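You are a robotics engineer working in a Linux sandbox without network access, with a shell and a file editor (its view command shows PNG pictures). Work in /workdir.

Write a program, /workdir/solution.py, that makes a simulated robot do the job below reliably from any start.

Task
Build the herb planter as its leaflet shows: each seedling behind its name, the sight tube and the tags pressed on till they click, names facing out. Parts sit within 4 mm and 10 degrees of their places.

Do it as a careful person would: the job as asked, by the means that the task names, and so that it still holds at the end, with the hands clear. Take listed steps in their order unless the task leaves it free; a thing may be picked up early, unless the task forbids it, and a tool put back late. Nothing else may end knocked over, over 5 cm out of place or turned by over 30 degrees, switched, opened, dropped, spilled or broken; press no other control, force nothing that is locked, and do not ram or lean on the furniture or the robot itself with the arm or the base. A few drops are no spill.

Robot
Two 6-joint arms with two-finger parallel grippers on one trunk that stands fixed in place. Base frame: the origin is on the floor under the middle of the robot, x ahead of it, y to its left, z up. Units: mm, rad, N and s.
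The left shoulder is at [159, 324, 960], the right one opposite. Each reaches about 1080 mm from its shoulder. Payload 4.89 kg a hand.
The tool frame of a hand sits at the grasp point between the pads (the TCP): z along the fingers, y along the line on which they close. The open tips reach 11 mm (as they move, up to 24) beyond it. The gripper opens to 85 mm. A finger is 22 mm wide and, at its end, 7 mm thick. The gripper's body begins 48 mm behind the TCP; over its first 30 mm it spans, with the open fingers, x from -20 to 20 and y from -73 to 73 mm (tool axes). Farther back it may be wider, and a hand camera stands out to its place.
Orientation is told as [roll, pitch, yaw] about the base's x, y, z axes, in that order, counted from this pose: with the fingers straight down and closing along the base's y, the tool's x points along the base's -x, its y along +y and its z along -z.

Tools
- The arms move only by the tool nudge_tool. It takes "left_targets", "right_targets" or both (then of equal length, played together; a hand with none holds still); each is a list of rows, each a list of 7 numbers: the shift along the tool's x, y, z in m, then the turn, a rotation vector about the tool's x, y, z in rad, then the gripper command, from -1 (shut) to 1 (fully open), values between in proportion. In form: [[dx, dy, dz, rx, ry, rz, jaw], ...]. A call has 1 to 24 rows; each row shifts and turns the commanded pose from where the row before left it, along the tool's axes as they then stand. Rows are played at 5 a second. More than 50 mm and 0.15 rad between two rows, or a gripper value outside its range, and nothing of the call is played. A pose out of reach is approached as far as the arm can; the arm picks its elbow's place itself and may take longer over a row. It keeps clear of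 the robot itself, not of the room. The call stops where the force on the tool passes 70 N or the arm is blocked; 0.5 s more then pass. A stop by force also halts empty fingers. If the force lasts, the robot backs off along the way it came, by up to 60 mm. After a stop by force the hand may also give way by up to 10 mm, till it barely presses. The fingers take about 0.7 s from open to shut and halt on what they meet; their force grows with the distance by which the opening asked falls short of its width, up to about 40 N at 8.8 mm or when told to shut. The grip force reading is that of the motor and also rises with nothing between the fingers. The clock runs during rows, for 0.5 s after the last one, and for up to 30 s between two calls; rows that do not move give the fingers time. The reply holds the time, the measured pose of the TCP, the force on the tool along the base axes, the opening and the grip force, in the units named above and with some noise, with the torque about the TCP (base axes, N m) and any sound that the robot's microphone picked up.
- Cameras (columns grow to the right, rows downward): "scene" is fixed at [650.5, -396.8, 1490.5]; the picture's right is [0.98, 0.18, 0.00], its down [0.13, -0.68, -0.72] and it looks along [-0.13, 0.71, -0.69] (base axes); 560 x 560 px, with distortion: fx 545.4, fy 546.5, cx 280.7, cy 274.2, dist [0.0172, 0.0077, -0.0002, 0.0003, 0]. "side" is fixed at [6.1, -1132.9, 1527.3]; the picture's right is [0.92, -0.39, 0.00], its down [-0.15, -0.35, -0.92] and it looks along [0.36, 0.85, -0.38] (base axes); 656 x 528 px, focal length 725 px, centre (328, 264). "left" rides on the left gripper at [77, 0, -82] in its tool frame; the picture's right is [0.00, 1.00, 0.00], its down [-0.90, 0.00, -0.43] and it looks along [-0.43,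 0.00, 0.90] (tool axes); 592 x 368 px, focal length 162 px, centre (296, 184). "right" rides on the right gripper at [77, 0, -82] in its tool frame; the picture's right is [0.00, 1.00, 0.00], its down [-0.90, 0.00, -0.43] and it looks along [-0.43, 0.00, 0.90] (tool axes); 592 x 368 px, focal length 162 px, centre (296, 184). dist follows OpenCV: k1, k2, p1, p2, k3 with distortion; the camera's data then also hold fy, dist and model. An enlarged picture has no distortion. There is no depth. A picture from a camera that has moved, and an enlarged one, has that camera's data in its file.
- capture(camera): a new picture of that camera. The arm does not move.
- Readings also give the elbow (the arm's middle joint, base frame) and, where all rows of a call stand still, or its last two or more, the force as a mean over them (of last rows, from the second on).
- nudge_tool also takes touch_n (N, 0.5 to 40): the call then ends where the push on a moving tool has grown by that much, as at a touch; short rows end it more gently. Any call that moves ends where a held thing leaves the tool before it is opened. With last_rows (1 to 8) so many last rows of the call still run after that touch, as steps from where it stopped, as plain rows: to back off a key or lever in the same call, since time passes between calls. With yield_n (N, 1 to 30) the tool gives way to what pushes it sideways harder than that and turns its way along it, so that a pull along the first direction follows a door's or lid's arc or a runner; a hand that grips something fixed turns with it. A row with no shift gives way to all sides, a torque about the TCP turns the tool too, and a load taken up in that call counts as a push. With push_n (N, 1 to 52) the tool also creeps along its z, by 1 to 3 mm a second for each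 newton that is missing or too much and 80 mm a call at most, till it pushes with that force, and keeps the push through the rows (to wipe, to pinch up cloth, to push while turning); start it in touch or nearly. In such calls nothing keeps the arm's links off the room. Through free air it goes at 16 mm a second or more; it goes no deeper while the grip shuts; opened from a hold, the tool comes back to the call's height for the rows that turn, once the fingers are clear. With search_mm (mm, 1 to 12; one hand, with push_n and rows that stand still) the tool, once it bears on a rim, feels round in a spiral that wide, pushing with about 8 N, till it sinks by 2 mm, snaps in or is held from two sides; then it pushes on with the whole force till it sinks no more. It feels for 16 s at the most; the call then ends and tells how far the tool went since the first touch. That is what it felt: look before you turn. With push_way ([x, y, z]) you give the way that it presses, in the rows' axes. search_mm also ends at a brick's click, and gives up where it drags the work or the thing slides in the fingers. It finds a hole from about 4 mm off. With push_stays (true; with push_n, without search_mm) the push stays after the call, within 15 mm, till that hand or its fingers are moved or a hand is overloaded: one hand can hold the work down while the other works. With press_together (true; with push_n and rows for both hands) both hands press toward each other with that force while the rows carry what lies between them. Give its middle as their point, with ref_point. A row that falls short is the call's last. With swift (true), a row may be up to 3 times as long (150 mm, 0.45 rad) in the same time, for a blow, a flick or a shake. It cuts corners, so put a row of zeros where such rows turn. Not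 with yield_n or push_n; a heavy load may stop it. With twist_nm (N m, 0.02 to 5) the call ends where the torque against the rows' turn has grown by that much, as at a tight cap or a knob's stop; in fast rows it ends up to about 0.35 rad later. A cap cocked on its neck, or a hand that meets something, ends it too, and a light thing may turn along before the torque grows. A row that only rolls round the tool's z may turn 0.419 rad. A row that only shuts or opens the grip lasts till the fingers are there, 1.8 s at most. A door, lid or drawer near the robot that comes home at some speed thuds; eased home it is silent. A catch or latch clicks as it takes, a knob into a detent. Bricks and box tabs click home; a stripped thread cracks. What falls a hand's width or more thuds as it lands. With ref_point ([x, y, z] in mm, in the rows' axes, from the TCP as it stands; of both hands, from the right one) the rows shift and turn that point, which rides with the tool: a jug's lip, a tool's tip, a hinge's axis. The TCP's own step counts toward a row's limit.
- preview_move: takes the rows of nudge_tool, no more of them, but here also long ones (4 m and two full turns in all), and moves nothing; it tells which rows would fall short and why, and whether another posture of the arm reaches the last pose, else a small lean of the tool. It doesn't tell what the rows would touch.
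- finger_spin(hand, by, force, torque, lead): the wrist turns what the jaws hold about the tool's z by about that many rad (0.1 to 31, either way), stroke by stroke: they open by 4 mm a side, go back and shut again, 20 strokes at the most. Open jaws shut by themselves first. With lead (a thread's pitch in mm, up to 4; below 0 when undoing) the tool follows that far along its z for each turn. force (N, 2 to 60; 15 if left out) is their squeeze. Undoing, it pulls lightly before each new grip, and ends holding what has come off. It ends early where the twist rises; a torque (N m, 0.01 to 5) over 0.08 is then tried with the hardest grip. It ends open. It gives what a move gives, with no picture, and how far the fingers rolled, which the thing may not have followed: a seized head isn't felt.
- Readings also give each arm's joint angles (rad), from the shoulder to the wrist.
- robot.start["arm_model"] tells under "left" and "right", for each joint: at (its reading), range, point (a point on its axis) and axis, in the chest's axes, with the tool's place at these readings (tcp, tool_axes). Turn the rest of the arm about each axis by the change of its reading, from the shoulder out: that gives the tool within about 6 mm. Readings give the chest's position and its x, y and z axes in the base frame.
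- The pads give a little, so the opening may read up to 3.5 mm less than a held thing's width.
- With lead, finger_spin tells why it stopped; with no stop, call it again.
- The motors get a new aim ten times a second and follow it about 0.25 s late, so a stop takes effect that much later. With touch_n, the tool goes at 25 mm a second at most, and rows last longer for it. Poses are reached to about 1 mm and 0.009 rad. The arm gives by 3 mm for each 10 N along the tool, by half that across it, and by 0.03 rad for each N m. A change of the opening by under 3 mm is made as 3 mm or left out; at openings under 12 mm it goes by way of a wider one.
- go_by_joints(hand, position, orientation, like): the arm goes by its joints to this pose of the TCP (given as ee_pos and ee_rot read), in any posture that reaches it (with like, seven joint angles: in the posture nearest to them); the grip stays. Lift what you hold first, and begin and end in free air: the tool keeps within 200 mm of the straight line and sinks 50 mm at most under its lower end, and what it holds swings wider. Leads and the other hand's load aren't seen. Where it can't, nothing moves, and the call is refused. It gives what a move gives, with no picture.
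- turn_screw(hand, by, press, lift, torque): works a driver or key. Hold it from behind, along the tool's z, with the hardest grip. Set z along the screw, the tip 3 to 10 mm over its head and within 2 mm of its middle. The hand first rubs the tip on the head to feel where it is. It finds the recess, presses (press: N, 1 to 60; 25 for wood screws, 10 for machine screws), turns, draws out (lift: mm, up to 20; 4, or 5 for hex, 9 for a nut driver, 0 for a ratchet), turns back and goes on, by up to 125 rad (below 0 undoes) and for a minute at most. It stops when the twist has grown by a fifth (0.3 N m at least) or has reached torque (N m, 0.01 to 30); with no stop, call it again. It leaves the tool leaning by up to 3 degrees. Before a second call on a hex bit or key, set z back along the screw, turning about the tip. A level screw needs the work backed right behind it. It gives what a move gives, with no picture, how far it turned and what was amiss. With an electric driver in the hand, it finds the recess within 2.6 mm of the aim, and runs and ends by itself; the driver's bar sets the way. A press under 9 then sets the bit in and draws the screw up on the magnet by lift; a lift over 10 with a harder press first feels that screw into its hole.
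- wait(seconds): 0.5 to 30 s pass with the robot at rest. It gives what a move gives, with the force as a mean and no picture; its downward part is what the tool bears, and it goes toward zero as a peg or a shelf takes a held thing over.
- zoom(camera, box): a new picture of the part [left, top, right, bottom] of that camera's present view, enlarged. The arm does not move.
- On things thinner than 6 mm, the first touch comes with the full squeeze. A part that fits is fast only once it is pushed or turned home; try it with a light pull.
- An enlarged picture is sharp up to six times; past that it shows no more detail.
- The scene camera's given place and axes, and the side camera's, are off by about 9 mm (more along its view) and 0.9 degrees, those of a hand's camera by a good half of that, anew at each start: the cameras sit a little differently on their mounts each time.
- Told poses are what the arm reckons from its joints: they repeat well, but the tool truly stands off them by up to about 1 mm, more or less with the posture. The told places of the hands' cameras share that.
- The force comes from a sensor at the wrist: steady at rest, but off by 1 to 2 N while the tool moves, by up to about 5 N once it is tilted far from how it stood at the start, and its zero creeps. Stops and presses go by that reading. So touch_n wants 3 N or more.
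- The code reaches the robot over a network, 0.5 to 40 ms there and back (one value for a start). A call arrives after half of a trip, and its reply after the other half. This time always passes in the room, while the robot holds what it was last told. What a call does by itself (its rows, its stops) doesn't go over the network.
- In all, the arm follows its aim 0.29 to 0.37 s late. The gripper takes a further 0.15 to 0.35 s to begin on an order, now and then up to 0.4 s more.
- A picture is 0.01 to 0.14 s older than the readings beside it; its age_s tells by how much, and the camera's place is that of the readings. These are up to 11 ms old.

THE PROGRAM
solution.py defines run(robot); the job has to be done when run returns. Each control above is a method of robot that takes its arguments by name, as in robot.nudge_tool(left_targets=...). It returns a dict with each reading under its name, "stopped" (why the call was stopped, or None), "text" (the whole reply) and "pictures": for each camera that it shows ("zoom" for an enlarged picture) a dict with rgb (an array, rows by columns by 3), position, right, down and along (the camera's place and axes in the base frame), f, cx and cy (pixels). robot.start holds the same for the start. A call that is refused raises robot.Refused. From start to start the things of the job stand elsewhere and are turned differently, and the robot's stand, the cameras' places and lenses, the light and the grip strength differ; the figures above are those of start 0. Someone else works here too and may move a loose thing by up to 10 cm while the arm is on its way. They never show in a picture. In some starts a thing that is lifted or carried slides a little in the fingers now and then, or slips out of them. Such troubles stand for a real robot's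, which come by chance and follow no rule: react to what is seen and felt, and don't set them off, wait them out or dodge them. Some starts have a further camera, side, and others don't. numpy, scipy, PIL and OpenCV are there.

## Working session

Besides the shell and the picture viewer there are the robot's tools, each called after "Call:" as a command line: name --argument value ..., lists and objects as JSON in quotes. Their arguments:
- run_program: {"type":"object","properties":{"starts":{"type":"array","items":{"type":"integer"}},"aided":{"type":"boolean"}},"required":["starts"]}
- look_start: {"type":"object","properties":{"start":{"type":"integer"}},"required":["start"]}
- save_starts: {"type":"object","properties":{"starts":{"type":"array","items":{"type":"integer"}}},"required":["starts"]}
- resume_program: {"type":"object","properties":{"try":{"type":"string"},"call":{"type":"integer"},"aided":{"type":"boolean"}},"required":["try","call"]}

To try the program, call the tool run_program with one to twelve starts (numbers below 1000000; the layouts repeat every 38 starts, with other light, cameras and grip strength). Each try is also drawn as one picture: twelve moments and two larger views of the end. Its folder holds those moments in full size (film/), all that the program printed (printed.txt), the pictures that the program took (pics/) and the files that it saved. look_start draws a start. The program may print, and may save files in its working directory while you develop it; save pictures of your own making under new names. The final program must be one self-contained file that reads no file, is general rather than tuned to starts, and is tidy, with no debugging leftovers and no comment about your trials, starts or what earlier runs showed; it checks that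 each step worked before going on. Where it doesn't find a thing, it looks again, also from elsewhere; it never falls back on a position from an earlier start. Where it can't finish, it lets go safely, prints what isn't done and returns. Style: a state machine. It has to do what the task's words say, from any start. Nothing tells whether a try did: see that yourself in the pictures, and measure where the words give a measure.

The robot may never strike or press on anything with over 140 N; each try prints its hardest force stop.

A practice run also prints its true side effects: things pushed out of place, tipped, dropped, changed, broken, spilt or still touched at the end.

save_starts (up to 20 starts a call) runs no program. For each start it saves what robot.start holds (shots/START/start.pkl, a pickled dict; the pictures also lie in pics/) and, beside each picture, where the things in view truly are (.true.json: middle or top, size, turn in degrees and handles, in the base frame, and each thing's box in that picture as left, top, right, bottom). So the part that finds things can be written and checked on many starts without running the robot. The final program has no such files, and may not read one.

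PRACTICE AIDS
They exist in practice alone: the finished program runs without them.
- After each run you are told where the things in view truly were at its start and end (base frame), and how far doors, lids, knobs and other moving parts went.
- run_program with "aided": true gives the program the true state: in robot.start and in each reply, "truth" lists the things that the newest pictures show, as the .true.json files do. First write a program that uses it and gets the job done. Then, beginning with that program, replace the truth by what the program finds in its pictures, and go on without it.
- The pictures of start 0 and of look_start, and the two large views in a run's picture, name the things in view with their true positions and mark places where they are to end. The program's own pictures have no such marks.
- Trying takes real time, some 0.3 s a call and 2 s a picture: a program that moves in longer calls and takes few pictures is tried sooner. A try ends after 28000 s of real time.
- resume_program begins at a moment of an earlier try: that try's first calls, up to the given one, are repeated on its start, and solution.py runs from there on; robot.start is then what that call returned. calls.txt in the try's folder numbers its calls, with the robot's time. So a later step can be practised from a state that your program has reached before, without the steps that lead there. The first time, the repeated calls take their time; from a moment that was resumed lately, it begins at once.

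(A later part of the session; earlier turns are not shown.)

```bash
cd /workdir; cat src/a_geom.py src/b_kit.py
```

```text
import functools
import itertools

import cv2
import numpy as np
from scipy import ndimage
from scipy.spatial.transform import Rotation

# ------------------------------------------------------------------ geometry
# Lengths are in mm and angles in rad. A pose is a 4 x 4 matrix.

rad = np.radians
UP = np.array([0.0, 0.0, 1.0])


def shift(x=0.0, y=0.0, z=0.0):
    pose = np.eye(4)
    pose[:3, 3] = x, y, z
    return pose


def spin(x=0.0, y=0.0, z=0.0):
    """The pose that turns by the rotation vector (x, y, z)."""
    pose = np.eye(4)
    pose[:3, :3] = cv2.Rodrigues(np.array([x, y, z], float))[0]
    return pose


def inverse(pose):
    back = np.eye(4)
    back[:3, :3] = pose[:3, :3].T
    back[:3, 3] = -pose[:3, 3] @ pose[:3, :3]
    return back


def apply(pose, points):
    return np.asarray(points, float) @ pose[:3, :3].T + pose[:3, 3]


def heading(vector):
    return float(np.arctan2(vector[1], vector[0]))


def wrap(angle):
    return (angle + np.pi) % (2 * np.pi) - np.pi


def rotation_vector(pose):
    return Rotation.from_matrix(pose[:3, :3]).as_rotvec()


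def angle_between(a, b):
    return float(np.arccos(np.clip(np.dot(a, b), -1, 1)))


def circle(radius, z, x=0.0, y=0.0, count=48):
    a = np.linspace(0, 2 * np.pi, count, endpoint=False)
    return np.stack([x + radius * np.cos(a), y + radius * np.sin(a), np.full(count, float(z))], 1)


class Round:
    """A convex solid of revolution, given by the (radius, z) corners of its profile."""

    def __init__(self, colour, *profile, x=0.0):
        self.colour, self.x = colour, x
        self.vertices = np.vstack([circle(r, z, x) for r, z in profile])
        self.radius = max(r for r, _ in profile)
        self.low, self.high = profile[0][1], profile[-1][1]

    def skin(self):
        levels = np.linspace(self.low, self.high, int((self.high - self.low) / 20) + 2)
        return np.vstack([circle(self.radius, z, self.x, count=10) for z in levels])

    def distance(self, p):
        side = np.hypot(p[:, 0] - self.x, p[:, 1]) - self.radius
        end = np.maximum(self.low - p[:, 2], p[:, 2] - self.high)
        return np.minimum(np.maximum(side, end), 0) + np.hypot(np.maximum(side, 0), np.maximum(end, 0))


class Block:
    """A box, given by its ranges along x, y and z."""

    def __init__(self, colour, *ranges):
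        self.colour = colour
        self.vertices = np.array(list(itertools.product(*ranges)), float)
        self.middle, self.half = np.mean(ranges, 1), np.ptp(ranges, axis=1) / 2

    def skin(self):
        return self.middle + list(itertools.product(*(np.linspace(-h, h, int(h / 10) + 2) for h in self.half)))

    def distance(self, p):
        d = np.abs(p - self.middle) - self.half
        return np.minimum(d.max(1), 0) + np.linalg.norm(np.maximum(d, 0), axis=1)




class Flat:
    """A convex patch of print, given by its (x, y) corners."""

    def __init__(self, colour, *corners):
        self.colour, self.vertices = colour, np.c_[np.array(corners, float), np.zeros(len(corners))]

    def skin(self):
        return self.vertices
# ------------------------------------------------------------------- the kit
# A part's frame lies in the middle of its foot, with z up. On the trough and the
# deck x points to the float's end; the shelf and the names are on the -y side.

STATIONS = (-94.0, -28.0, 38.0)     # pegs and holes along the trough
GAUGE = 102.0                       # the float's ring and the deck's bushing
SHELF_PEGS = -55.3
HERBS = ("basil", "coriander", "chive")
TAGS = ("purple tag", "green tag", "yellow tag")
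FOLIAGE = Round(None, (8, 55), (22, 72), (22, 102))


class Shape:
    """What a kind of part looks like and how it can rest on the table."""

    def __init__(self, pieces, rims=(), holes=(), lying=(), round_=True, body=None):
        self.pieces = pieces        # convex solids; those with no colour only hide things
        self.body = body or pieces  # convex solids that the robot can bump into
        self.rims = rims            # further convex outlines that show from above, by their corners
        self.holes = np.array(holes, float).reshape(-1, 3)
        self.lying = [rad(a) for a in lying]
        self.round = round_
        self.solid = np.vstack([p.vertices for p in pieces if p.colour])
        self.middle = np.array([0, 0, self.solid[:, 2].max() / 2])
        corners = np.vstack([p.vertices for p in pieces])
        self.extent = np.linalg.norm(corners - self.middle, axis=1).max()
        self.colour = next(p.colour for p in pieces if p.colour)
        self.skin = np.vstack([p.skin() for p in self.body])

    def resting(self, x, y, level, yaw=0.0, tip=0.0):
        """The pose with the middle over (x, y), tipped about its x, lying on that level."""
        pose = shift(x, y) @ spin(z=yaw) @ spin(x=tip) @ shift(*-self.middle)
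        return shift(z=level - apply(pose, self.solid)[:, 2].min()) @ pose


def make_shapes():
    opening = np.array([(-131.5, -31.5, 63.5), (131.5, -31.5, 63.5), (131.5, 31.5, 63.5), (-131.5, 31.5, 63.5)])
    shelf = Block("teal", (-122.1, 65.8), (-67.8, -34.7), (0, 8))
    walls = [Block(None, (-134.7, 134.7), side, (0, 63.5)) for side in ((-34.7, -31.5), (31.5, 34.7))] \
        + [Block(None, end, (-34.7, 34.7), (0, 63.5)) for end in ((-134.7, -131.5), (131.5, 134.7))]
    pegs = [np.vstack([circle(3.8, foot, x, y), circle(3.8, top - 0.9, x, y), circle(2.9, top, x, y)])
            for x in STATIONS for y, foot, top in ((0, 7.8, 25), (SHELF_PEGS, 8, 20))]
    pegs += [peg[-48:] for peg in pegs] + [circle(13.6, 14, GAUGE), circle(17, 14, GAUGE)]
    seedling = Shape([Round("dark", (15.5, 0), (17.8, 11), (17.8, 55)), FOLIAGE], rims=[circle(17.8, 55)], lying=[90])
    shapes = {
        "trough": Shape([Block("teal", (-134.7, 134.7), (-34.7, 34.7), (0, 63.5)), shelf],
                        rims=[opening, *pegs], round_=False, body=walls + [shelf]),
        "deck": Shape([Block("wood", (-130.9, 130.9), (-30.9, 30.9), (0, 13.3)),
                       Round(None, (8.5, 13.3), (8.5, 22.3), x=GAUGE)],
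                      rims=[circle(22.4, 13.3, x) for x in STATIONS] + [circle(8.5, 22.3, GAUGE), circle(5.3, 22.3, GAUGE)],
                      holes=[(x, 0, 5) for x in STATIONS], round_=False),
        "wick": Shape([Round("dark", (10.9, 0), (10.9, 24.9))], rims=[circle(4.4, 24.9), circle(10.9, 24.9)], lying=[90]),
        "float": Shape([Round("red", (3.3, 20.3), (3.3, 84.5)), Round("white", (13, 0), (13, 20.3))], lying=[90, 98.5]),
        "tube": Shape([Round("dark", (13.4, 0), (13.4, 9.3)), Round("dark", (12.2, 40.4), (12.2, 45.8))],
                      rims=[circle(13.4, 9.3), circle(12.2, 45.8)], lying=[91.7], body=[Round(None, (13.4, 0), (13.4, 45.8))]),
        "pot": Shape([Round("clay", (20.8, 0), (22.5, 39.1)), Round("clay", (25.9, 39.1), (25.9, 49.7))],
                     rims=[circle(18.65, 49.7), circle(25.9, 49.7)], lying=[82.6]),
    }
    shapes.update({herb: seedling for herb in HERBS})
    for tag in TAGS:
        colour = tag.split()[0]
        shapes[tag] = Shape([Round(colour, (9.5, 0), (9.5, 14.2)), Block(colour, (-24.5, 24.5), (-2.3, 2.3), (14.5, 33.8))],
                            lying=[108], round_=False)
    return shapes


SHAPES = make_shapes()
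KIT = {"wick": 3, "float": 1, "deck": 1, "tube": 1, "pot": 3, **{kind: 1 for kind in HERBS + TAGS}}


class Part:
    def __init__(self, kind, pose, score=1.0):
        self.kind, self.shape, self.pose, self.score = kind, SHAPES[kind], pose, score

    @property
    def middle(self):
        return apply(self.pose, self.shape.middle)

    @property
    def upright(self):
        return self.pose[2, 2] > 0.9

    def distance(self, points):
        local = apply(inverse(self.pose), points)
        return np.min([piece.distance(local) for piece in self.shape.pieces], 0)

    def gap(self, points):
        local = apply(inverse(self.pose), points)
        return np.min([piece.distance(local) for piece in self.shape.body], 0)


# ------------------------------------------------------------------ the hand

TOOL_DOWN = np.diag([-1.0, 1.0, -1.0, 1.0])
CAMERA_IN_TOOL = np.array([[0, -0.9024, -0.431, 77], [1, 0, 0, 0], [0, -0.431, 0.9024, -82], [0, 0, 0, 1]])
CAMERA_SIZE = np.array([592.0, 368.0])
CAMERA_FOCUS = 161.6
FULL_OPENING = 85.0


def tip_reach(opening):
    """How far the fingertips reach beyond the TCP; they swing on links."""
    return np.sqrt(57.5 ** 2 - (opening / 2 - 5.7) ** 2) - 33.2


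def finger_links(opening):
    """The bars of one finger as (y, z) of both ends, half thickness and half width."""
    y, tip = opening / 2, tip_reach(opening)
    knuckle = np.interp(opening, (0, 36, 60, 85), (56.6, 62, 64, 63.7)), np.interp(opening, (0, 85), (-63, -89))
    return [((y + 3.5, tip - 3.5), (y + 3.5, tip - 36), 3.5, 11),
            ((y + 10, tip - 10), (y + 10, tip - 40), 3.5, 7),
            ((y + 8.5, tip - 45), (y + 27, tip - 51), 6, 14),
            ((y + 27, tip - 51), knuckle, 6, 14),
            ((y + 8.5, tip - 45), (13.3, -79), 6, 19.5)]


def hand_solids(opening):
    """Convex pieces of the fingers and the palm in the tool's frame."""
    solids = [Block(None, (-20, 20), (-30, 30), (-75, -48)).vertices]
    for *ends, thick, wide in finger_links(opening):
        bar = np.array([(x, y + dy, z + dz) for y, z in ends for x in (-wide, wide)
                        for dy in (-thick, thick) for dz in (-thick, thick)])
        solids += [bar, bar * (1, -1, 1)]
    return solids




@functools.lru_cache(None)
def hand_balls(opening):
    """Rows of (x, y, z, radius) that fill the gripper and its camera, in the tool's frame."""
    balls = [(x, opening / 2 + y, tip_reach(opening), 0) for x in (-11, 11) for y in (0, 7)]
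    for start, end, thick, wide in finger_links(opening):
        along = np.linspace(start, end, int(np.hypot(*np.subtract(end, start)) / (1.8 * thick)) + 2)
        across = np.linspace(thick - wide, wide - thick, int((wide - thick) / (1.1 * thick)) + 2)
        balls += [(x, y, z, thick) for y, z in along for x in across]
    balls += [(0, 12, -66, 20), (0, 15, -100, 32), (-43, 7, -95, 16), (-43, 7, -110, 16)]
    balls += [(x, -y, z, r) for x, y, z, r in balls]
    return np.array(balls + [(0, 0, -122, 40), (50, 0, -112, 13), (77, 0, -100, 21)], float)
```

```bash
cd /workdir; cat src/c_vision.py
```

```text
# -------------------------------------------------------------------- seeing

def ramp(value, zero, one):
    return np.clip((value - zero) / (one - zero), 0, 1)


# How much a pixel looks like a colour, from log(R/G), log(B/G) and the log of its
# brightness, all taken relative to the table top.
COLOURS = {
    "teal": lambda r, b, l: ramp(r, -0.03, -0.12) * ramp(b, -0.42, -0.28) * ramp(b, 0.6, 0.4),
    "green": lambda r, b, l: ramp(r, -0.04, -0.16) * ramp(b, -0.2, -0.36),
    "blue": lambda r, b, l: ramp(r, -0.05, -0.2) * ramp(b, 0.3, 0.5),
    "wood": lambda r, b, l: ramp(b, -0.16, -0.28) * ramp(b, -0.72, -0.58) * ramp(r, 0.03, 0.1) * ramp(r, 0.55, 0.42)
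    * ramp(l, -1.7, -1.2),
    "yellow": lambda r, b, l: ramp(b, -0.48, -0.64) * ramp(r, -0.12, 0) * ramp(r, 0.5, 0.38) * ramp(l, -1.7, -1.3),
    "purple": lambda r, b, l: ramp(r, 0.13, 0.27) * ramp(b, 0.04, 0.18) * ramp(l, -2.4, -1.9),
    "clay": lambda r, b, l: ramp(r, 0.38, 0.58) * ramp(b, 0.05, -0.2),
    "red": lambda r, b, l: ramp(r, 0.35, 0.7) * ramp(b + 0.1 * r, -0.36, -0.22) * ramp(b, 0.25, 0.1),
    "dark": lambda r, b, l: ramp(l, -0.7, -1.25) * ramp(r, -0.16, -0.02) * ramp(r, 0.55, 0.38),
    "pale": lambda r, b, l: ramp(np.abs(r - 0.04), 0.2, 0.12) * ramp(np.abs(b), 0.27, 0.17) * ramp(l, -1.2, -0.85),
    "print": lambda r, b, l: np.max([ramp(l, -0.8, -1.2), ramp(r, -0.03, -0.15), ramp(b, -0.2, -0.4)], 0),
}
SEEN = 0.4      # a part is there if this share of its edges shows


def sample(image, pixels):
    """Bilinear samples of an image at an array of (column, row) places."""
    flat = pixels.reshape(-1, 2).astype(np.float32)
    padded = np.vstack([flat, np.zeros((-len(flat) % 512, 2), np.float32)]).reshape(-1, 512, 2)
    values = cv2.remap(image, padded, None, cv2.INTER_LINEAR, borderMode=cv2.BORDER_REPLICATE)
    return values.reshape(-1, *image.shape[2:])[:len(flat)].reshape(pixels.shape[:-1] + image.shape[2:])


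class Camera:
    """What is learnt about the hand camera: its place on the mount and its colour cast."""

    def __init__(self):
        self.mount = np.eye(4)
        self.white = np.ones(3)


class View:
    """One picture of the hand camera."""

    def __init__(self, picture, camera, opening):
        self.camera, self.opening = camera, opening
        self.rgb = cv2.GaussianBlur(picture["rgb"].astype(np.float32), (0, 0), 0.7)
        self.size = np.array(self.rgb.shape[1::-1])
        self.focus, self.centre = picture["f"], np.array([picture["cx"], picture["cy"]]) - 0.5
        self.told = shift(*picture["position"])
        axes = np.stack([picture["right"], picture["down"], picture["along"]], 1)
        self.told[:3, :3] = Rotation.from_matrix(axes).as_matrix()
        self.tool = self.told @ inverse(CAMERA_IN_TOOL)
        self.tints, self.fingers = {}, None

    def log(self):
        return np.log(cv2.GaussianBlur(self.rgb, (0, 0), 0.5) / self.camera.white + 0.04).astype(np.float32)

    @property
    def pose(self):
        return self.told @ self.camera.mount

    def project(self, points):
        """The pixels of points and how many pixels a millimetre takes there."""
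        local = apply(inverse(self.pose), points)
        scale = self.focus / np.maximum(local[..., 2], 5.0)
        return local[..., :2] * scale[..., None] + self.centre, scale

    def ground(self, pixels, level):
        """Where the rays of pixels meet a level."""
        pose = self.pose
        rays = np.c_[(pixels - self.centre) / self.focus, np.ones(len(pixels))] @ pose[:3, :3].T
        return pose[:3, 3] + rays * ((level - pose[2, 3]) / np.minimum(rays[:, 2:], -1e-3))

    def tint(self, colour):
        if colour not in self.tints:
            red, green, blue = self.log.transpose(2, 0, 1)
            self.tints[colour] = COLOURS[colour](red - green, blue - green, np.log(np.exp(self.log).mean(2)))
        return self.tints[colour]

    def cover(self, solids, grow=0.0):
        """A mask of convex solids, each given by its vertices, grown by some millimetres."""
        mask = np.zeros(self.rgb.shape[:2], np.uint8)
        for vertices in solids:
            pixels, scale = self.project(vertices)
            if scale.min() < self.focus / 6:
                hull = cv2.convexHull(np.round(np.clip(pixels, -9000, 9000)).astype(np.int32))
                cv2.fillConvexPoly(mask, hull, 1)
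                if grow:
                    cv2.polylines(mask, [hull], True, 1, int(np.clip(2 * grow * scale.min(), 1, 60)))
        return mask

    def shows(self, pixels):
        """Which pixels lie in the picture, clear of the fingers."""
        if self.fingers is None:
            self.fingers = self.cover([apply(self.tool, solid) for solid in hand_solids(self.opening)], 1.0)
        inside = ((pixels > 3) & (pixels < self.size - 4)).all(-1)
        index = np.clip(np.round(pixels), 0, self.size - 1).astype(int)
        return inside & (self.fingers[index[..., 1], index[..., 0]] == 0)

    def sees(self, points, others):
        """Which points have none of some parts between them and the camera."""
        toward = self.pose[:3, 3] - points
        toward /= np.linalg.norm(toward, axis=1, keepdims=True)
        rays = (points[:, None] + np.arange(4, 170, 4.0)[:, None] * toward[:, None]).reshape(-1, 3)
        hit = np.zeros(len(rays), bool)
        for other in others:
            near = ((rays - other.middle) ** 2).sum(1) < (other.shape.extent + 2) ** 2
            if near.any():
                hit[near] |= other.gap(rays[near]) < 1.2
        return ~hit.reshape(len(points), -1).any(1)


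def trace(view, vertices, pose, spacing):
    """Points along the outline of a convex solid, in its own frame, and their outward normals in the picture."""
    pixels, scale = view.project(apply(pose, vertices))
    start = cv2.convexHull(pixels.astype(np.float32), returnPoints=False)[:, 0]
    end = np.roll(start, -1)
    sides = pixels[end] - pixels[start]
    lengths = np.maximum(np.linalg.norm(sides, axis=1), 1e-9)
    way = np.r_[0, np.cumsum(lengths)]
    marks = np.linspace(0, way[-1], int(np.clip(way[-1] / max(spacing * scale.mean(), 2), 16, 300)), endpoint=False)
    side = np.searchsorted(way, marks, "right") - 1
    share = ((marks - way[side]) / lengths[side])[:, None]
    normals = sides[side][:, ::-1] * (1, -1) / lengths[side][:, None]
    return vertices[start[side]] * (1 - share) + vertices[end[side]] * share, normals


def outlines(view, shape, pose, spacing, rims=False, others=()):
    """The visible edges of a shape, as a list of (points, normals, colour inside or None)."""
    edges = []
    eye = apply(inverse(pose), view.pose[:3, 3])
    sources = [(piece, piece.vertices) for piece in shape.pieces if piece.colour]
    if rims:
        sources += [(None, rim) for rim in shape.rims if eye[2] > rim[0, 2] + 20]
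    for piece, vertices in sources:
        points, normals = trace(view, vertices, pose, spacing)
        keep = np.ones(len(points), bool)
        pixels = view.project(apply(pose, points))[0]
        for other in shape.pieces:
            in_front = np.linalg.norm(other.vertices.mean(0) - eye) < np.linalg.norm(vertices.mean(0) - eye)
            if other is not piece and (other.colour == piece.colour or in_front if piece else other is FOLIAGE):
                hull = cv2.convexHull(view.project(apply(pose, other.vertices))[0].astype(np.float32))[:, 0]
                sides = np.roll(hull, -1, 0) - hull
                offsets = pixels[:, None] - hull
                depth = (sides[:, 0] * offsets[..., 1] - sides[:, 1] * offsets[..., 0])
                keep &= (depth / np.maximum(np.linalg.norm(sides, axis=1), 1e-9)).min(1) < -1.5
        screens = [*others, Part("trough", pose)] if shape is SHAPES["trough"] and not piece else others
        keep &= ((pixels > -60) & (pixels < view.size + 60)).all(1) | (not rims)
        if len(screens) and keep.any():
            keep[keep] = view.sees(apply(pose, points[keep]), screens)
        if keep.any():
            colour = piece.colour if piece and piece.colour in COLOURS else None
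            edges.append((points[keep], normals[keep], colour))
    return edges


def match(view, shape, pose, offsets, slack, others=()):
    """How well the shape's outline borders its colour when shifted by each offset; nan where it isn't in view."""
    total, seen, count = np.zeros(len(offsets)), np.zeros(len(offsets)), 0
    for points, normals, colour in outlines(view, shape, pose, max(3.0, shape.extent / 12), False, others):
        if colour:
            pixels, scale = view.project(apply(pose, points) + offsets[:, None])
            step = normals * np.maximum(slack * scale, 1.5)[..., None]
            inner = normals * np.maximum(min(slack, 2.2) * scale, 1.5)[..., None] if shape.extent < 100 else step
            visible = view.shows(pixels + step) & view.shows(pixels - inner)
            tint = view.tint(colour)
            total += ((sample(tint, pixels - inner) - sample(tint, pixels + step)) * visible).sum(1)
            seen += visible.sum(1)
            count += len(points)
    score = total / np.maximum(seen, 1)
    if len(shape.holes) and not len(others):
        pixels = view.project(apply(pose, shape.holes) + offsets[:, None])[0]
        score -= (sample(view.tint(shape.colour), pixels) * view.shows(pixels)).mean(1) / 2
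    return np.where(seen > max(0.4 * count, 6), score, np.nan)


def edge_count(view, shape, pose, offsets, slack, spacing, others=()):
    """For each offset: how many points on the shape's edges lie on an edge in the picture, and how many are in view."""
    total, seen = np.zeros(len(offsets)), np.zeros(len(offsets))
    for points, normals, colour in outlines(view, shape, pose, spacing, True, others):
        pixels, scale = view.project(apply(pose, points) + offsets[:, None])
        step = normals * np.maximum(slack * scale, 1.2)[..., None]
        visible = view.shows(pixels + step) & view.shows(pixels - step)
        jump = sample(view.log, pixels + step) - sample(view.log, pixels - step)
        edge = ramp(np.linalg.norm(jump, axis=2), 0.08, 0.5)
        if colour:
            inside = sample(view.tint(colour), pixels - 2.5 * step)
            if colour == "dark":        # a glossy black may shine, but stays darker than the table
                inside = np.maximum(inside, ramp(jump.mean(2), 0.25, 0.5))
            edge *= 0.2 + 0.8 * inside
        total += (edge * visible).sum(1)
        seen += visible.sum(1)
    return total, seen


def sharpness(view, shape, pose, offsets, slack, others=()):
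    """Like match, but finer: the share of all of the shape's edges that lie on an edge in the picture."""
    total, seen = edge_count(view, shape, pose, offsets, slack, min(3.0, shape.extent / 15), others)
    return np.where(seen >= 12, total / np.maximum(seen, max(0.8 * seen.max(), 1)), np.nan)


def grid(radius, step):
    line = np.arange(-round(radius / step), round(radius / step) + 1) * step
    return np.array([(x, y, 0.0) for x in line for y in line])


def search(views, shape, poses, offsets, slack, others=()):
    """The best of some poses, each tried at all offsets, and its score: the mean of its best views."""
    best = (-1.0, poses[0])
    for pose in poses:
        scores = np.array([(match if slack > 1 else sharpness)(view, shape, pose, offsets, slack, others) for view in views])
        ranked = -np.sort(-scores, 0)[:3]
        count = np.isfinite(ranked).sum(0)
        doubt = np.where(count < min(2, len(views)), 0.15, 0.0)
        score = np.nansum(ranked, 0) / np.maximum(count, 1) - doubt
        index = score.argmax()
        if score[index] > best[0]:
            best = (score[index], shift(*offsets[index]) @ pose)
    return best


def evidence(views, part, others=()):
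    """The share of a part's edges that the pictures show where its pose puts them."""
    return search(views, part.shape, [part.pose], np.zeros((1, 3)), 0.8, others)[0]


def find_edges(view, part, reach, others):
    """Pairs each outline point with the clearest edge within reach mm across it."""
    found = []
    spacing, others = min(2.5, part.shape.extent / 25), [other for other in others if other is not part]
    for points, normals, colour in outlines(view, part.shape, part.pose, spacing, reach <= 1.5, others):
        pixels, scale = view.project(apply(part.pose, points))
        margin = normals * (0.6 * scale[:, None] + 1)
        keep = view.shows(pixels + margin) & view.shows(pixels - margin)
        if keep.sum() < 3 or (colour is None and reach > 1.5):
            continue
        points, normals, pixels, scale = points[keep], normals[keep], pixels[keep], scale[keep]
        half = int(np.clip(2 * reach * np.median(scale), 3, 90))
        steps = np.arange(-half - 6, half + 7) / 2
        line = pixels[:, None] + normals[:, None] * steps[:, None]
        profile = sample(view.rgb, line) / view.camera.white
        slope = np.linalg.norm(profile[:, 8:-4] - profile[:, 4:-8], axis=2)
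        contrast = slope / (np.linalg.norm(profile[:, 8:-4] + profile[:, 4:-8], axis=2) / 2 + 0.15)
        border = np.ones(slope.shape)
        if colour:
            tint = sample(view.tint(colour), line)
            border = np.clip(tint[:, :-12] - tint[:, 12:] if reach > 1.5 else 0.3 + tint[:, :-12], 0.02, 1)
        peak = np.zeros(slope.shape, bool)
        peak[:, 1:-1] = (slope[:, 1:-1] >= slope[:, :-2]) & (slope[:, 1:-1] > slope[:, 2:])
        merit = np.sqrt(contrast) * border * peak * view.shows(line[:, 6:-6]) * (1 - 0.3 * np.abs(steps[6:-6]) / steps[-7])
        rows, index = np.arange(len(points)), np.clip(merit.argmax(1), 1, slope.shape[1] - 2)
        before, top, after = (slope[rows, index + k] for k in (-1, 0, 1))
        fine = np.clip((before - after) / (2 * np.minimum(before - 2 * top + after, -1e-6)), -0.5, 0.5)
        targets = pixels + normals * (steps[6:-6][index] + fine / 2)[:, None]
        weights = ramp(contrast[rows, index], 0.025, 0.12) * ramp(border[rows, index], 0.05, 0.5) * (merit.max(1) > 0)
        found.append((points, normals, targets, weights, np.full(len(points), colour is not None)))
    return [np.concatenate(column) for column in zip(*found)]


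def fit(views, parts, place, spread, reaches, others=()):
    """Fits outlines to edges. place(x) sets the poses from the unknowns x, whose likely sizes are spread.

    Returns x and the share of the coloured outline that lies on an edge in the end."""
    spread = np.asarray(spread, float)
    x, share = np.zeros(len(spread)), 0.0
    place(x)
    for reach in reaches:
        pairs = [(view, part, find_edges(view, part, reach, others)) for view in views for part in parts]
        pairs = [pair for pair in pairs if pair[2]]
        if not pairs:
            return x, 0.0
        weights, coloured = (np.concatenate([edges[k] for _, _, edges in pairs]) for k in (3, 4))

        def errors(values):
            place(values)
            rows = []
            for view, part, (points, normals, targets, _, _) in pairs:
                pixels, scale = view.project(apply(part.pose, points))
                rows.append(((pixels - targets) * normals).sum(1) / scale)
            return np.concatenate(rows)

        error = errors(x)
        slopes = np.stack([(errors(x + 1e-3 * spread * e) - error) / 1e-3 for e in np.eye(len(x))], 1)
        change = np.zeros(len(x))
        for width in reach * np.array([1.0, 0.6, 0.4, 0.25, 0.25]):
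            trust = 0.5 * weights / (1 + ((error + slopes @ change) / width) ** 2) ** 2
            weighted = slopes.T * trust
            change = -np.linalg.solve(weighted @ slopes + np.eye(len(x)), weighted @ error + x / spread)
        x = x + change * spread
        share = float(((np.abs(errors(x)) < 0.7) & (weights > 0.3))[coloured].mean()) if coloured.any() else 0.0
    return x, share


def turn_about(part, pose, dx, dy, dz=0.0, yaw=0.0):
    """A pose shifted in the base frame and turned about the upright through the part's middle."""
    middle = apply(pose, part.shape.middle)
    return shift(*(middle + (dx, dy, dz))) @ spin(z=yaw) @ shift(*-middle) @ pose


def refine(views, part, others=(), reaches=(3, 2, 1.2, 1.0), rise=0.01):
    """Fits a resting part's place and heading, and its height if it may rise; returns the share of outline found."""
    start = part.pose

    def place(x):
        part.pose = turn_about(part, start, *x)

    turns = not (part.shape.round and part.upright)
    return fit(views, [part], place, (10, 10, rise, 0.3 if turns else 1e-6), reaches, others)[1]


def calibrate(views, camera, parts, level):
    """Finds the camera's place on its mount and the table's height from views of the same parts."""
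    starts = [part.pose for part in parts]

    def place(x):
        camera.mount = shift(*x[:3]) @ spin(*x[3:6])
        for k, (part, start) in enumerate(zip(parts, starts)):
            dx, dy, yaw = x[7 + 3 * k:10 + 3 * k]
            part.pose = turn_about(part, start, dx, dy, x[6], yaw)

    spread = [6] * 3 + [0.015] * 3 + [3] + [20, 20, 0.1] * len(parts)
    x, share = fit(views, parts, place, spread, (20, 14, 9, 6, 4, 2.5, 1.5, 1.2, 1.0, 1.0), parts)
    return level + x[6], share




def track(views, part, others, radius=8, turn=10, rise=0.01):
    """Finds a part again close to where it is thought to be; tells whether it is there."""
    others = [other for other in others if other is not part]
    count = 0 if part.shape.round and part.upright else int(np.ceil(rad(turn) * part.shape.extent / 1.5))
    poses = [turn_about(part, part.pose, 0, 0, 0, rad(turn) * k / max(count, 1)) for k in range(-count, count + 1)]
    found = Part(part.kind, search(views, part.shape, poses, grid(radius, 0.8), 0.8, others)[1])
    refine(views, found, others, (1.3, 1.0, 0.8), rise)
    part.score = evidence(views, found, others)
    if part.score > SEEN:
        part.pose = found.pose
    return part.score > SEEN


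def plug_shows(view, seedling, others):
    """Whether the top of a seedling's plug is seen where its pose puts it, under its leaves."""
    offsets = np.array([(x, y, z) for x in (-0.8, 0, 0.8) for y in (-0.8, 0, 0.8) for z in (-2, 0, 1.5)])
    others = [other for other in others if other is not seedling]
    total, seen = edge_count(view, seedling.shape, seedling.pose, offsets, 0.8, 1.0, others)
    seedling.score = (total / np.maximum(seen, 12)).max()
    return seedling.score > 0.5 and foliage([view], seedling).max() > 0.12


def in_hand(view, part, held, others):
    """Where a part sits in the fingers, as its pose in the tool's frame; None if that isn't seen.

    It was last known at held, and may have slid or swung between the pads since; the less, the likelier."""
    tool = view.tool
    others = [other for other in others if other is not part]
    pivot = tool @ shift(z=tip_reach(view.opening) - 8)
    down = np.cross(tool[:3, 1], np.cross(-UP, tool[:3, 1]))
    slides = np.array([(side, across, depth) for side in (0, -0.7, 0.7) for across in np.arange(-4, 4.1, 0.8)
                       for depth in np.arange(-2.4, 15, 0.8)])
    offsets = slides @ [tool[:3, 1], np.cross(tool[:3, 1], down), down]
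    expected = max(edge_count(view, part.shape, tool @ held, np.zeros((1, 3)), 0.5, 1.5, others)[1][0], 25)
    best, start = -np.inf, None
    for angle in (0, -2, 2, -4, 4, -7, 7, -10, 10, -14, 14, -19, 19):
        pose = pivot @ spin(y=rad(angle)) @ inverse(pivot) @ tool @ held
        total, seen = edge_count(view, part.shape, pose, offsets, 0.5, 1.5, others)
        change = np.linalg.norm(slides * (1, 1.5, 1), axis=1) + 0.7 * abs(angle)
        merits = total / np.maximum(seen, 0.9 * expected) - 0.045 * np.sqrt(change)
        if merits.max() > best:
            best, start = merits.max(), shift(*offsets[merits.argmax()]) @ pose
    found = Part(part.kind, None)

    def place(x):
        found.pose = shift(z=x[0]) @ pivot @ shift(x[1], x[2]) @ spin(*x[3:]) @ inverse(pivot) @ start

    fit([view], [found], place, (1.5, 0.25, 0.7, 0.002, 0.02, 0.002), (1.3, 1.0, 0.8), others)
    part.score = evidence([view], found, others)
    return inverse(tool) @ found.pose if part.score > SEEN else None


def lettering(view, tag):
    """Which face of a tag the camera sees, -1 or 1 along its y, and how much of it is white print."""
    eye = apply(inverse(tag.pose), view.pose[:3, 3])
    face = np.sign(eye[1])
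    x, z = np.meshgrid(np.arange(-18, 18, 0.3), np.arange(18, 30, 0.3))
    pixels = view.project(apply(tag.pose, np.stack([x, np.full(x.shape, 2.3 * face), z], -1)))[0]
    weakest = (sample(view.rgb, pixels) / view.camera.white).min(-1).astype(np.float32) + 0.05
    ground = cv2.morphologyEx(weakest, cv2.MORPH_OPEN, np.ones((13, 13)))
    seen = view.shows(pixels)
    if seen.mean() < 0.5 or abs(eye[1]) < 0.25 * np.linalg.norm(eye):
        return face, None
    return face, float((weakest / ground > 1.3)[seen].mean())
```

```bash
cd /workdir; cat src/d_survey.py src/e_arm.py
```

```text
# ------------------------------------------------------------- the work place

NEXT_DOOR = 692.0   # this far from the table's left edge, beyond a tape, another kit begins
SHEET = Block(None, (-5, 302), (-213, 213), (-6, 2))
SHEET_STAND = Block(None, (15, 250), (-213, 213), (0, 30))
SHEET_SLOPE = spin(y=rad(-62))
SHAPES["leaflet"] = Shape([    # the planter from above, its shelf, and the planter from the front
    Flat("print", (36, -191), (82, -191), (82, -11), (36, -11)),
    Flat("print", (12, -146), (36, -146), (36, -19), (12, -19)),
    Flat("print", (62, 162), (75, 150), (58, 40), (27, 41), (14, 50), (14, 82), (25, 160)),
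], round_=False)


class Room:
    """The table, the walls behind and beside it, and the leaflet on its stand."""

    def __init__(self, front, left, level):
        self.front, self.left, self.level = front, left, level
        self.leaflet = shift(front + 400, left - 345, level)    # the middle of its lower edge
        self.headroom = 78.0                                    # the height kept over the other kit

    def distance(self, points):
        local = apply(inverse(self.leaflet), points)
        sheet = SHEET.distance(apply(inverse(SHEET_SLOPE), local))
        mount = np.hypot(np.maximum(points[:, 0] - 215, 0), np.maximum(points[:, 2] - 810, 0))
        next_door = np.hypot(np.maximum(points[:, 1] - self.left + NEXT_DOOR, 0),
                             np.maximum(points[:, 2] - self.level - self.headroom, 0))
        return np.min([sheet, SHEET_STAND.distance(local), mount, next_door,
                       self.left + 12 - points[:, 1], self.front + 680 - points[:, 0]], 0)

    def holds(self, points, margin=0.0):
        """Which points lie over the kit's part of the table, off the leaflet."""
        points = np.atleast_2d(points)
        x, y = points[:, 0] - self.front, self.left - points[:, 1]
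        local = apply(inverse(self.leaflet), points)
        under_leaflet = (local[:, 0] > -margin) & (np.abs(local[:, 1]) < 205 + margin)
        return (x > margin) & (x < 540 - margin) & (y > margin) & (y < 700 - margin) & ~under_leaflet


def plan_view(view, image, xs, ys, level):
    """An image as it lies on a level, rows along x and columns along y; nan where it isn't seen."""
    x, y = np.meshgrid(xs, ys, indexing="ij")
    pixels = view.project(np.stack([x, y, np.full(x.shape, level)], -1))[0]
    seen = view.shows(pixels)
    values = sample(image, pixels)
    return np.where(seen if values.ndim == 2 else seen[..., None], values, np.nan)


def find_table(view, level):
    """The table's front and left edges from its wooden border; also sets the camera's white."""
    top = plan_view(view, view.rgb, np.arange(480, 700, 5), np.arange(-100, 500, 5), level)
    view.camera.white = np.nanpercentile(top.reshape(-1, 3), 65, axis=0)
    xs, ys = np.arange(200, 900, 2.0), np.arange(-200, 950, 2.0)
    wood = np.nan_to_num(plan_view(view, view.tint("wood"), xs, ys, level))
    pale = np.nan_to_num(plan_view(view, view.tint("pale"), xs, ys, level))
    ahead = (ys > -100) & (ys < 480)
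    border, inside = wood[:, ahead].mean(1), pale[:, ahead].mean(1)
    rows = range(8, len(xs) - 130)
    merits = [border[i - 6:i].mean() + inside[i:i + 20].mean() - inside[i - 6:i].mean() for i in rows]
    row = rows[int(np.argmax(merits))]
    border = wood[row:row + 130].mean(0)
    columns = range(int(np.searchsorted(ys, 400)), len(ys) - 8)
    contrasts = [border[i:i + 5].mean() - border[i - 8:i - 1].mean() for i in columns]
    column = columns[int(np.argmax(contrasts))]
    if max(merits) < 0.9 or max(contrasts) < 0.15:
        return None
    return Room(xs[row] - 15, ys[column] + 14, level)


def find_leaflet(views, room):
    """Places the leaflet by the drawings along its lower edge; tells whether they were seen."""
    poses = [room.leaflet @ spin(z=rad(a)) @ SHEET_SLOPE for a in range(-6, 7, 2)]
    score, pose = search(views, SHAPES["leaflet"], poses, grid(90, 5), 4.0)
    sheet = Part("leaflet", pose)
    refine(views, sheet, (), (6, 4, 2.5, 1.6))
    if score > 0.24:
        room.leaflet = sheet.pose @ inverse(SHEET_SLOPE)
    return score > 0.24


def seeds(views, room, colour, height, size):
    """Places on the table where a patch of a colour, at least size mm thick, is seen."""
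    places = []
    for view in views:
        scale = view.focus / (view.pose[2, 3] - room.level)
        mask = (view.tint(colour) > 0.5).astype(np.uint8)
        depth = cv2.distanceTransform(mask, cv2.DIST_L2, 3)
        window = int(12 * scale) * 2 + 1
        tops = (depth >= ndimage.maximum_filter(depth, window)) & (depth > size * scale / 2)
        pixels = np.argwhere(tops)[:, ::-1].astype(float)
        pixels = pixels[view.shows(pixels)]
        points = view.ground(pixels, room.level + height)
        places += list(points[room.holds(points, -10)])
    kept = []
    for place in places:
        if all(np.linalg.norm(place - other) > 12 for other in kept):
            kept.append(place)
    return kept


def find_board(views, room, kind):
    """The trough or the deck: the biggest patch of its colour, then its outline, either way round."""
    shape = SHAPES[kind]
    xs, ys = room.front + np.arange(18, 400, 3.0), room.left - np.arange(18, 690, 3.0)
    level = room.level + shape.middle[2]
    layers = np.nan_to_num([plan_view(view, view.tint(shape.colour), xs, ys, level) for view in views])
    mask = ndimage.binary_closing(layers.max(0) > 0.5, iterations=2)
    mask = ndimage.binary_opening(ndimage.binary_fill_holes(mask), iterations=4)
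    labels, count = ndimage.label(mask)
    if not count:
        return None
    cells = np.argwhere(labels == 1 + np.bincount(labels.ravel())[1:].argmax())
    points = np.c_[xs[cells[:, 0]], ys[cells[:, 1]]]
    x, y = points.mean(0)
    yaw = heading(np.linalg.svd(points - (x, y), full_matrices=False)[2][0])
    ways = []
    for half in (0, np.pi):
        poses = [shape.resting(x, y, room.level, yaw + half + rad(a)) for a in (-6, -3, 0, 3, 6)]
        score, pose = search(views, shape, poses, grid(32, 4), 5.0)
        way = Part(kind, pose)
        refine(views, way, (), (6, 4, 2.5, 1.3, 1.0))
        way.score = score + evidence(views, way)
        if score > 0.35:
            ways.append(way)
    return max(ways, key=lambda way: way.score, default=None)


def attitudes(shape, place, level, lying):
    """The poses that a part may rest in at a place: standing, or on its side."""
    if not lying:
        return [shape.resting(*place[:2], level, yaw) for yaw in ([0] if shape.round else np.arange(12) * np.pi / 12)]
    return [shape.resting(*place[:2], level, yaw, tip) for yaw in np.arange(18) * np.pi / 9 for tip in shape.lying]


def locate(views, room, kind, place, lying, radius=21):
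    """The best fitting part of a kind near a place."""
    shape = SHAPES[kind]
    near = [view for view in views if view.shows(view.project(np.array([*place[:2], room.level + 15]))[0])]
    if not near:
        return None
    score, pose = search(near, shape, attitudes(shape, place, room.level, lying), grid(radius, 3), 2.5)
    if score < 0.25:
        return None
    part = Part(kind, pose)
    turns = (0,) if shape.round and not lying else (-8, -4, 0, 4, 8)
    poses = [turn_about(part, pose, 0, 0, 0, rad(a)) for a in turns]
    part.score, part.pose = search(near, shape, poses, grid(3, 1), 1.6)
    return part


def foliage(views, part):
    """How much purple leaf, green, and broad green leaf a seedling shows, as shares of its crown's outline."""
    shares = []
    for view in views:
        crown = apply(part.pose, np.vstack([circle(13, 72), circle(15, 98)]))
        pixels, scale = view.project(crown)
        if view.shows(pixels).mean() > 0.9:
            zone = view.cover([crown]) > 0
            green = (view.tint("green") > 0.5).astype(np.uint8)
            lit = green & (view.rgb[..., 1] > 0.5 * view.camera.white[1])
            shares.append([view.tint("purple")[zone].mean(), green[zone].mean(), lit[zone].mean()])
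    return np.median(shares, 0) if shares else np.zeros(3)


SEEDS = {"wick": (13, 10), "tube": (20, 4), "float": (50, 3), "pot": (35, 8), "seedling": (28, 12), "tag": (12, 3)}


def find_parts(views, room, wanted, fixed):
    """Looks for the wanted numbers of parts of each kind, off the fixed parts."""
    def candidates(kind, lying):
        family = "seedling" if kind in HERBS else kind.split()[-1]
        height, size = SEEDS[family]
        places = seeds(views, room, SHAPES[kind].colour, min(height, 15) if lying else height, size)
        places = [p for p in places if all(other.distance(p[None])[0] > 0 for other in fixed)]
        if lying:
            places = [p for p in places if all(other.score < 0.7 or other.distance(p[None])[0] > 3 for other in taken)]
        parts = [locate(views, room, kind, place, lying, 30 if family in ("seedling", "float", "pot") else 21)
                 for place in places]
        return [part for part in parts if part and part.score > 0.42 and room.holds(part.middle)[0]]

    def choose(pool):
        chosen, left = [], dict(counts)
        for part in sorted(pool, key=lambda p: -p.score):
            core = apply(part.pose, part.shape.solid * (0.6, 0.6, 1))
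            if left[part.kind] and all(other.distance(core).min() > 0 and np.linalg.norm(other.middle - part.middle) > 20
                                       for other in chosen + list(fixed)):
                chosen.append(part)
                left[part.kind] -= 1
        return chosen

    herbs = [herb for herb in HERBS if wanted.get(herb)]
    counts = {kind: count for kind, count in wanted.items() if count and kind not in HERBS and kind != "deck"}
    if herbs:
        counts[herbs[0]] = len(herbs)
    pool = [part for kind in counts for part in candidates(kind, False)]
    taken = choose(pool)
    for kind, count in counts.items():
        if sum(part.kind == kind and part.score > 0.7 for part in taken) < count or kind in TAGS + ("tube",):
            pool += candidates(kind, True)
    taken = choose(pool)
    for part in taken:
        refine(views, part, taken + list(fixed))
    name_seedlings(views, [part for part in taken if part.kind in HERBS], herbs)
    return taken


def name_seedlings(views, seedlings, herbs):
    """Basil is purple, coriander has broad light leaves and chives have thin dark ones."""
    merits = []
    for seedling in seedlings:
        purple, green, broad = foliage(views, seedling)
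        merits.append({"basil": 2 * purple - green, "coriander": green / 2 + 2 * (broad - 0.2),
                       "chive": green / 2 - 2 * (broad - 0.2)})
    names = max(itertools.permutations(herbs, len(seedlings)), key=lambda order: sum(m[h] for m, h in zip(merits, order)))
    for seedling, name in zip(seedlings, names):
        seedling.kind = name
# ------------------------------------------------------------------- the arm
# The left arm does all the work. Its joints are, from the shoulder out: swing,
# upper arm, elbow, wrist pitch, wrist side and roll.

ARM_BASE = np.array([60.0, 420.0, 960.0])
UPPER_ARM, FOREARM, WRIST, HAND = 425.0, 392.0, 100.0, 242.1
JOINT_RANGES = np.array([(-1.6, 1.6), (-1.55, 1.85), (0.25, 2.75), (-1.05, 4.65), (0.35, 2.8), (-2.95, 2.95)])


def arm_frames(joints):
    """For rows of joint angles: the tool's poses, and the arm's points and directions."""
    swing, upper, elbow, pitch, side, roll = (column[:, None] for column in np.atleast_2d(joints).T)
    ahead = np.c_[np.cos(swing), -np.sin(swing), 0 * swing]
    left = np.c_[np.sin(swing), np.cos(swing), 0 * swing]
    knee = ARM_BASE - 7 * left + UPPER_ARM * (np.sin(upper) * ahead + np.cos(upper) * UP)
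    wrist = knee + FOREARM * (np.sin(upper + elbow) * ahead + np.cos(upper + elbow) * UP)
    link = np.cos(upper + elbow - pitch) * ahead - np.sin(upper + elbow - pitch) * UP
    z = np.sin(side) * np.cross(left, link) - np.cos(side) * left
    x = np.sin(roll) * np.cross(z, link) - np.cos(roll) * link
    centre = wrist - 127 * left + WRIST * link
    tools = np.tile(np.eye(4), (len(z), 1, 1))
    tools[:, :3] = np.stack([x, np.cross(z, x), z, centre + HAND * z], 2)
    return tools, (knee, wrist, centre, left, link, z)


def joints_for(tools):
    """The joint angles for an array of tool poses; nan where a pose is out of reach."""
    tools = np.reshape(tools, (-1, 4, 4))
    x, z = tools[:, :3, 0], tools[:, :3, 2]
    centre = tools[:, :3, 3] - HAND * z - ARM_BASE
    with np.errstate(invalid="ignore", divide="ignore"):
        swing = -np.arctan2(centre[:, 1], centre[:, 0]) - np.arcsin(134 / np.hypot(centre[:, 0], centre[:, 1]))
        ahead = np.c_[np.cos(swing), -np.sin(swing), 0 * swing]
        left = np.c_[np.sin(swing), np.cos(swing), 0 * swing]
        link = np.cross(z, left)
        link /= np.linalg.norm(link, axis=1, keepdims=True)
        wrist = centre - WRIST * link
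        out, up = (wrist * ahead).sum(1), wrist[:, 2]
        elbow = np.arccos((out ** 2 + up ** 2 - UPPER_ARM ** 2 - FOREARM ** 2) / (2 * UPPER_ARM * FOREARM))
        upper = np.arctan2(out, up) - np.arctan2(FOREARM * np.sin(elbow), UPPER_ARM + FOREARM * np.cos(elbow))
        pitch = upper + elbow - np.arctan2(-link[:, 2], (link * ahead).sum(1))
        side = np.arccos(np.clip(-(z * left).sum(1), -1, 1))
        roll = np.arctan2((x * np.cross(z, link)).sum(1), -(x * link).sum(1))
        joints = np.c_[swing, upper, elbow, pitch, side, roll]
        joints[~((joints > JOINT_RANGES[:, 0]) & (joints < JOINT_RANGES[:, 1])).all(1)] = np.nan
    return joints


def arm_balls(joints):
    """For rows of joint angles: the middles of balls that fill the arm, and their radii."""
    knee, wrist, centre, left, link, z = arm_frames(joints)[1]
    balls = [(knee - way * left, 58) for way in (20, 80, 140)]
    balls += [(knee + share * (wrist - knee), 50) for share in np.linspace(0.15, 0.9, 8)]
    balls += [(wrist, 71)] + [(wrist - way * left, 45) for way in (45, 85, 127)]
    balls += [(centre - way * link, 43) for way in (-10, 50, 110)]
    balls += [(centre + way * z, 43) for way in (-20, 40, 80)]
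    return np.stack([middle for middle, _ in balls], 1), np.array([radius for _, radius in balls])


class Arm:
    """Moves the left hand through tool poses and keeps the newest readings."""

    def __init__(self, robot):
        self.robot, self.reading = robot, robot.start
        self.opening = FULL_OPENING

    def tool(self, hand="left"):
        pose = shift(*self.reading[hand + "_ee_pos"])
        pose[:3, :3] = Rotation.from_euler("xyz", self.reading[hand + "_ee_rot"]).as_matrix()
        return pose @ TOOL_DOWN

    @property
    def joints(self):
        return np.delete(self.reading["left_joint angles"], 2)

    @property
    def width(self):
        return float(self.reading["left_opening"])

    @property
    def clicked(self):
        sounds = [line for line in self.reading["text"].splitlines() if line.startswith("heard")]
        return any("snap" in line or "click" in line for line in sounds)

    def play(self, poses, hand="left", **options):
        """Runs through poses that lie a row apart; returns why that was stopped, or None."""
        jaw = 2 * self.opening / FULL_OPENING - 1 if hand == "left" else 1.0
        for first in range(0, len(poses), 24):
            chain = [self.tool(hand), *poses[first:first + 24]]
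            steps = [inverse(a) @ b for a, b in zip(chain, chain[1:])]
            rows = [[*(step[:3, 3] / 1000).tolist(), *rotation_vector(step).tolist(), jaw] for step in steps]
            self.reading = self.robot.nudge_tool(**{hand + "_targets": rows}, **options)
            if self.reading["stopped"]:
                return self.reading["stopped"]
        return None

    def line(self, goal, step=30.0, hand="left", **options):
        """Goes straight to a pose, step mm a row."""
        return self.play(line_between(self.tool(hand), goal, step), hand, **options)

    def settle(self, goal):
        """Takes out what is left of the way to a near pose."""
        for _ in range(3):
            rest = inverse(self.tool()) @ goal
            if np.linalg.norm(rest[:3, 3]) < 0.2 and np.linalg.norm(rotation_vector(rest)) < 0.002:
                break
            self.play(line_between(self.tool(), goal, 10.0) + [goal])

    def grip(self, opening):
        self.opening = float(np.clip(opening, 0, FULL_OPENING))
        self.play([self.tool()] * 3)

    def rest(self, seconds=0.5):
        self.reading = self.robot.wait(seconds=seconds)


def line_between(start, goal, step):
    """Poses along the straight way from one pose to another, the last included."""
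    way, turn = goal[:3, 3] - start[:3, 3], rotation_vector(inverse(start) @ goal)
    count = int(max(np.linalg.norm(way) / step, np.linalg.norm(turn) / (0.003 * step))) + 1
    return [shift(*way * share) @ start @ spin(*turn * share) for share in np.arange(1, count + 1) / count]


def swing_between(start, goal):
    """Joint angles along the straight way in joint space, a row apart, gentle at both ends."""
    tools = arm_frames(np.linspace(start, goal, 12))[0]
    steps = np.linalg.inv(tools[:-1]) @ tools[1:]
    way = np.linalg.norm(steps[:, :3, 3], axis=1).max() * 11
    turn = Rotation.from_matrix(steps[:, :3, :3]).magnitude().max() * 11
    count = int(max(way / 42, turn / 0.13)) + 1
    shares = np.cumsum([0.5] + [1.0] * (count - 1) + [0.5]) / count
    return start + shares[:, None] * (goal - start)
```

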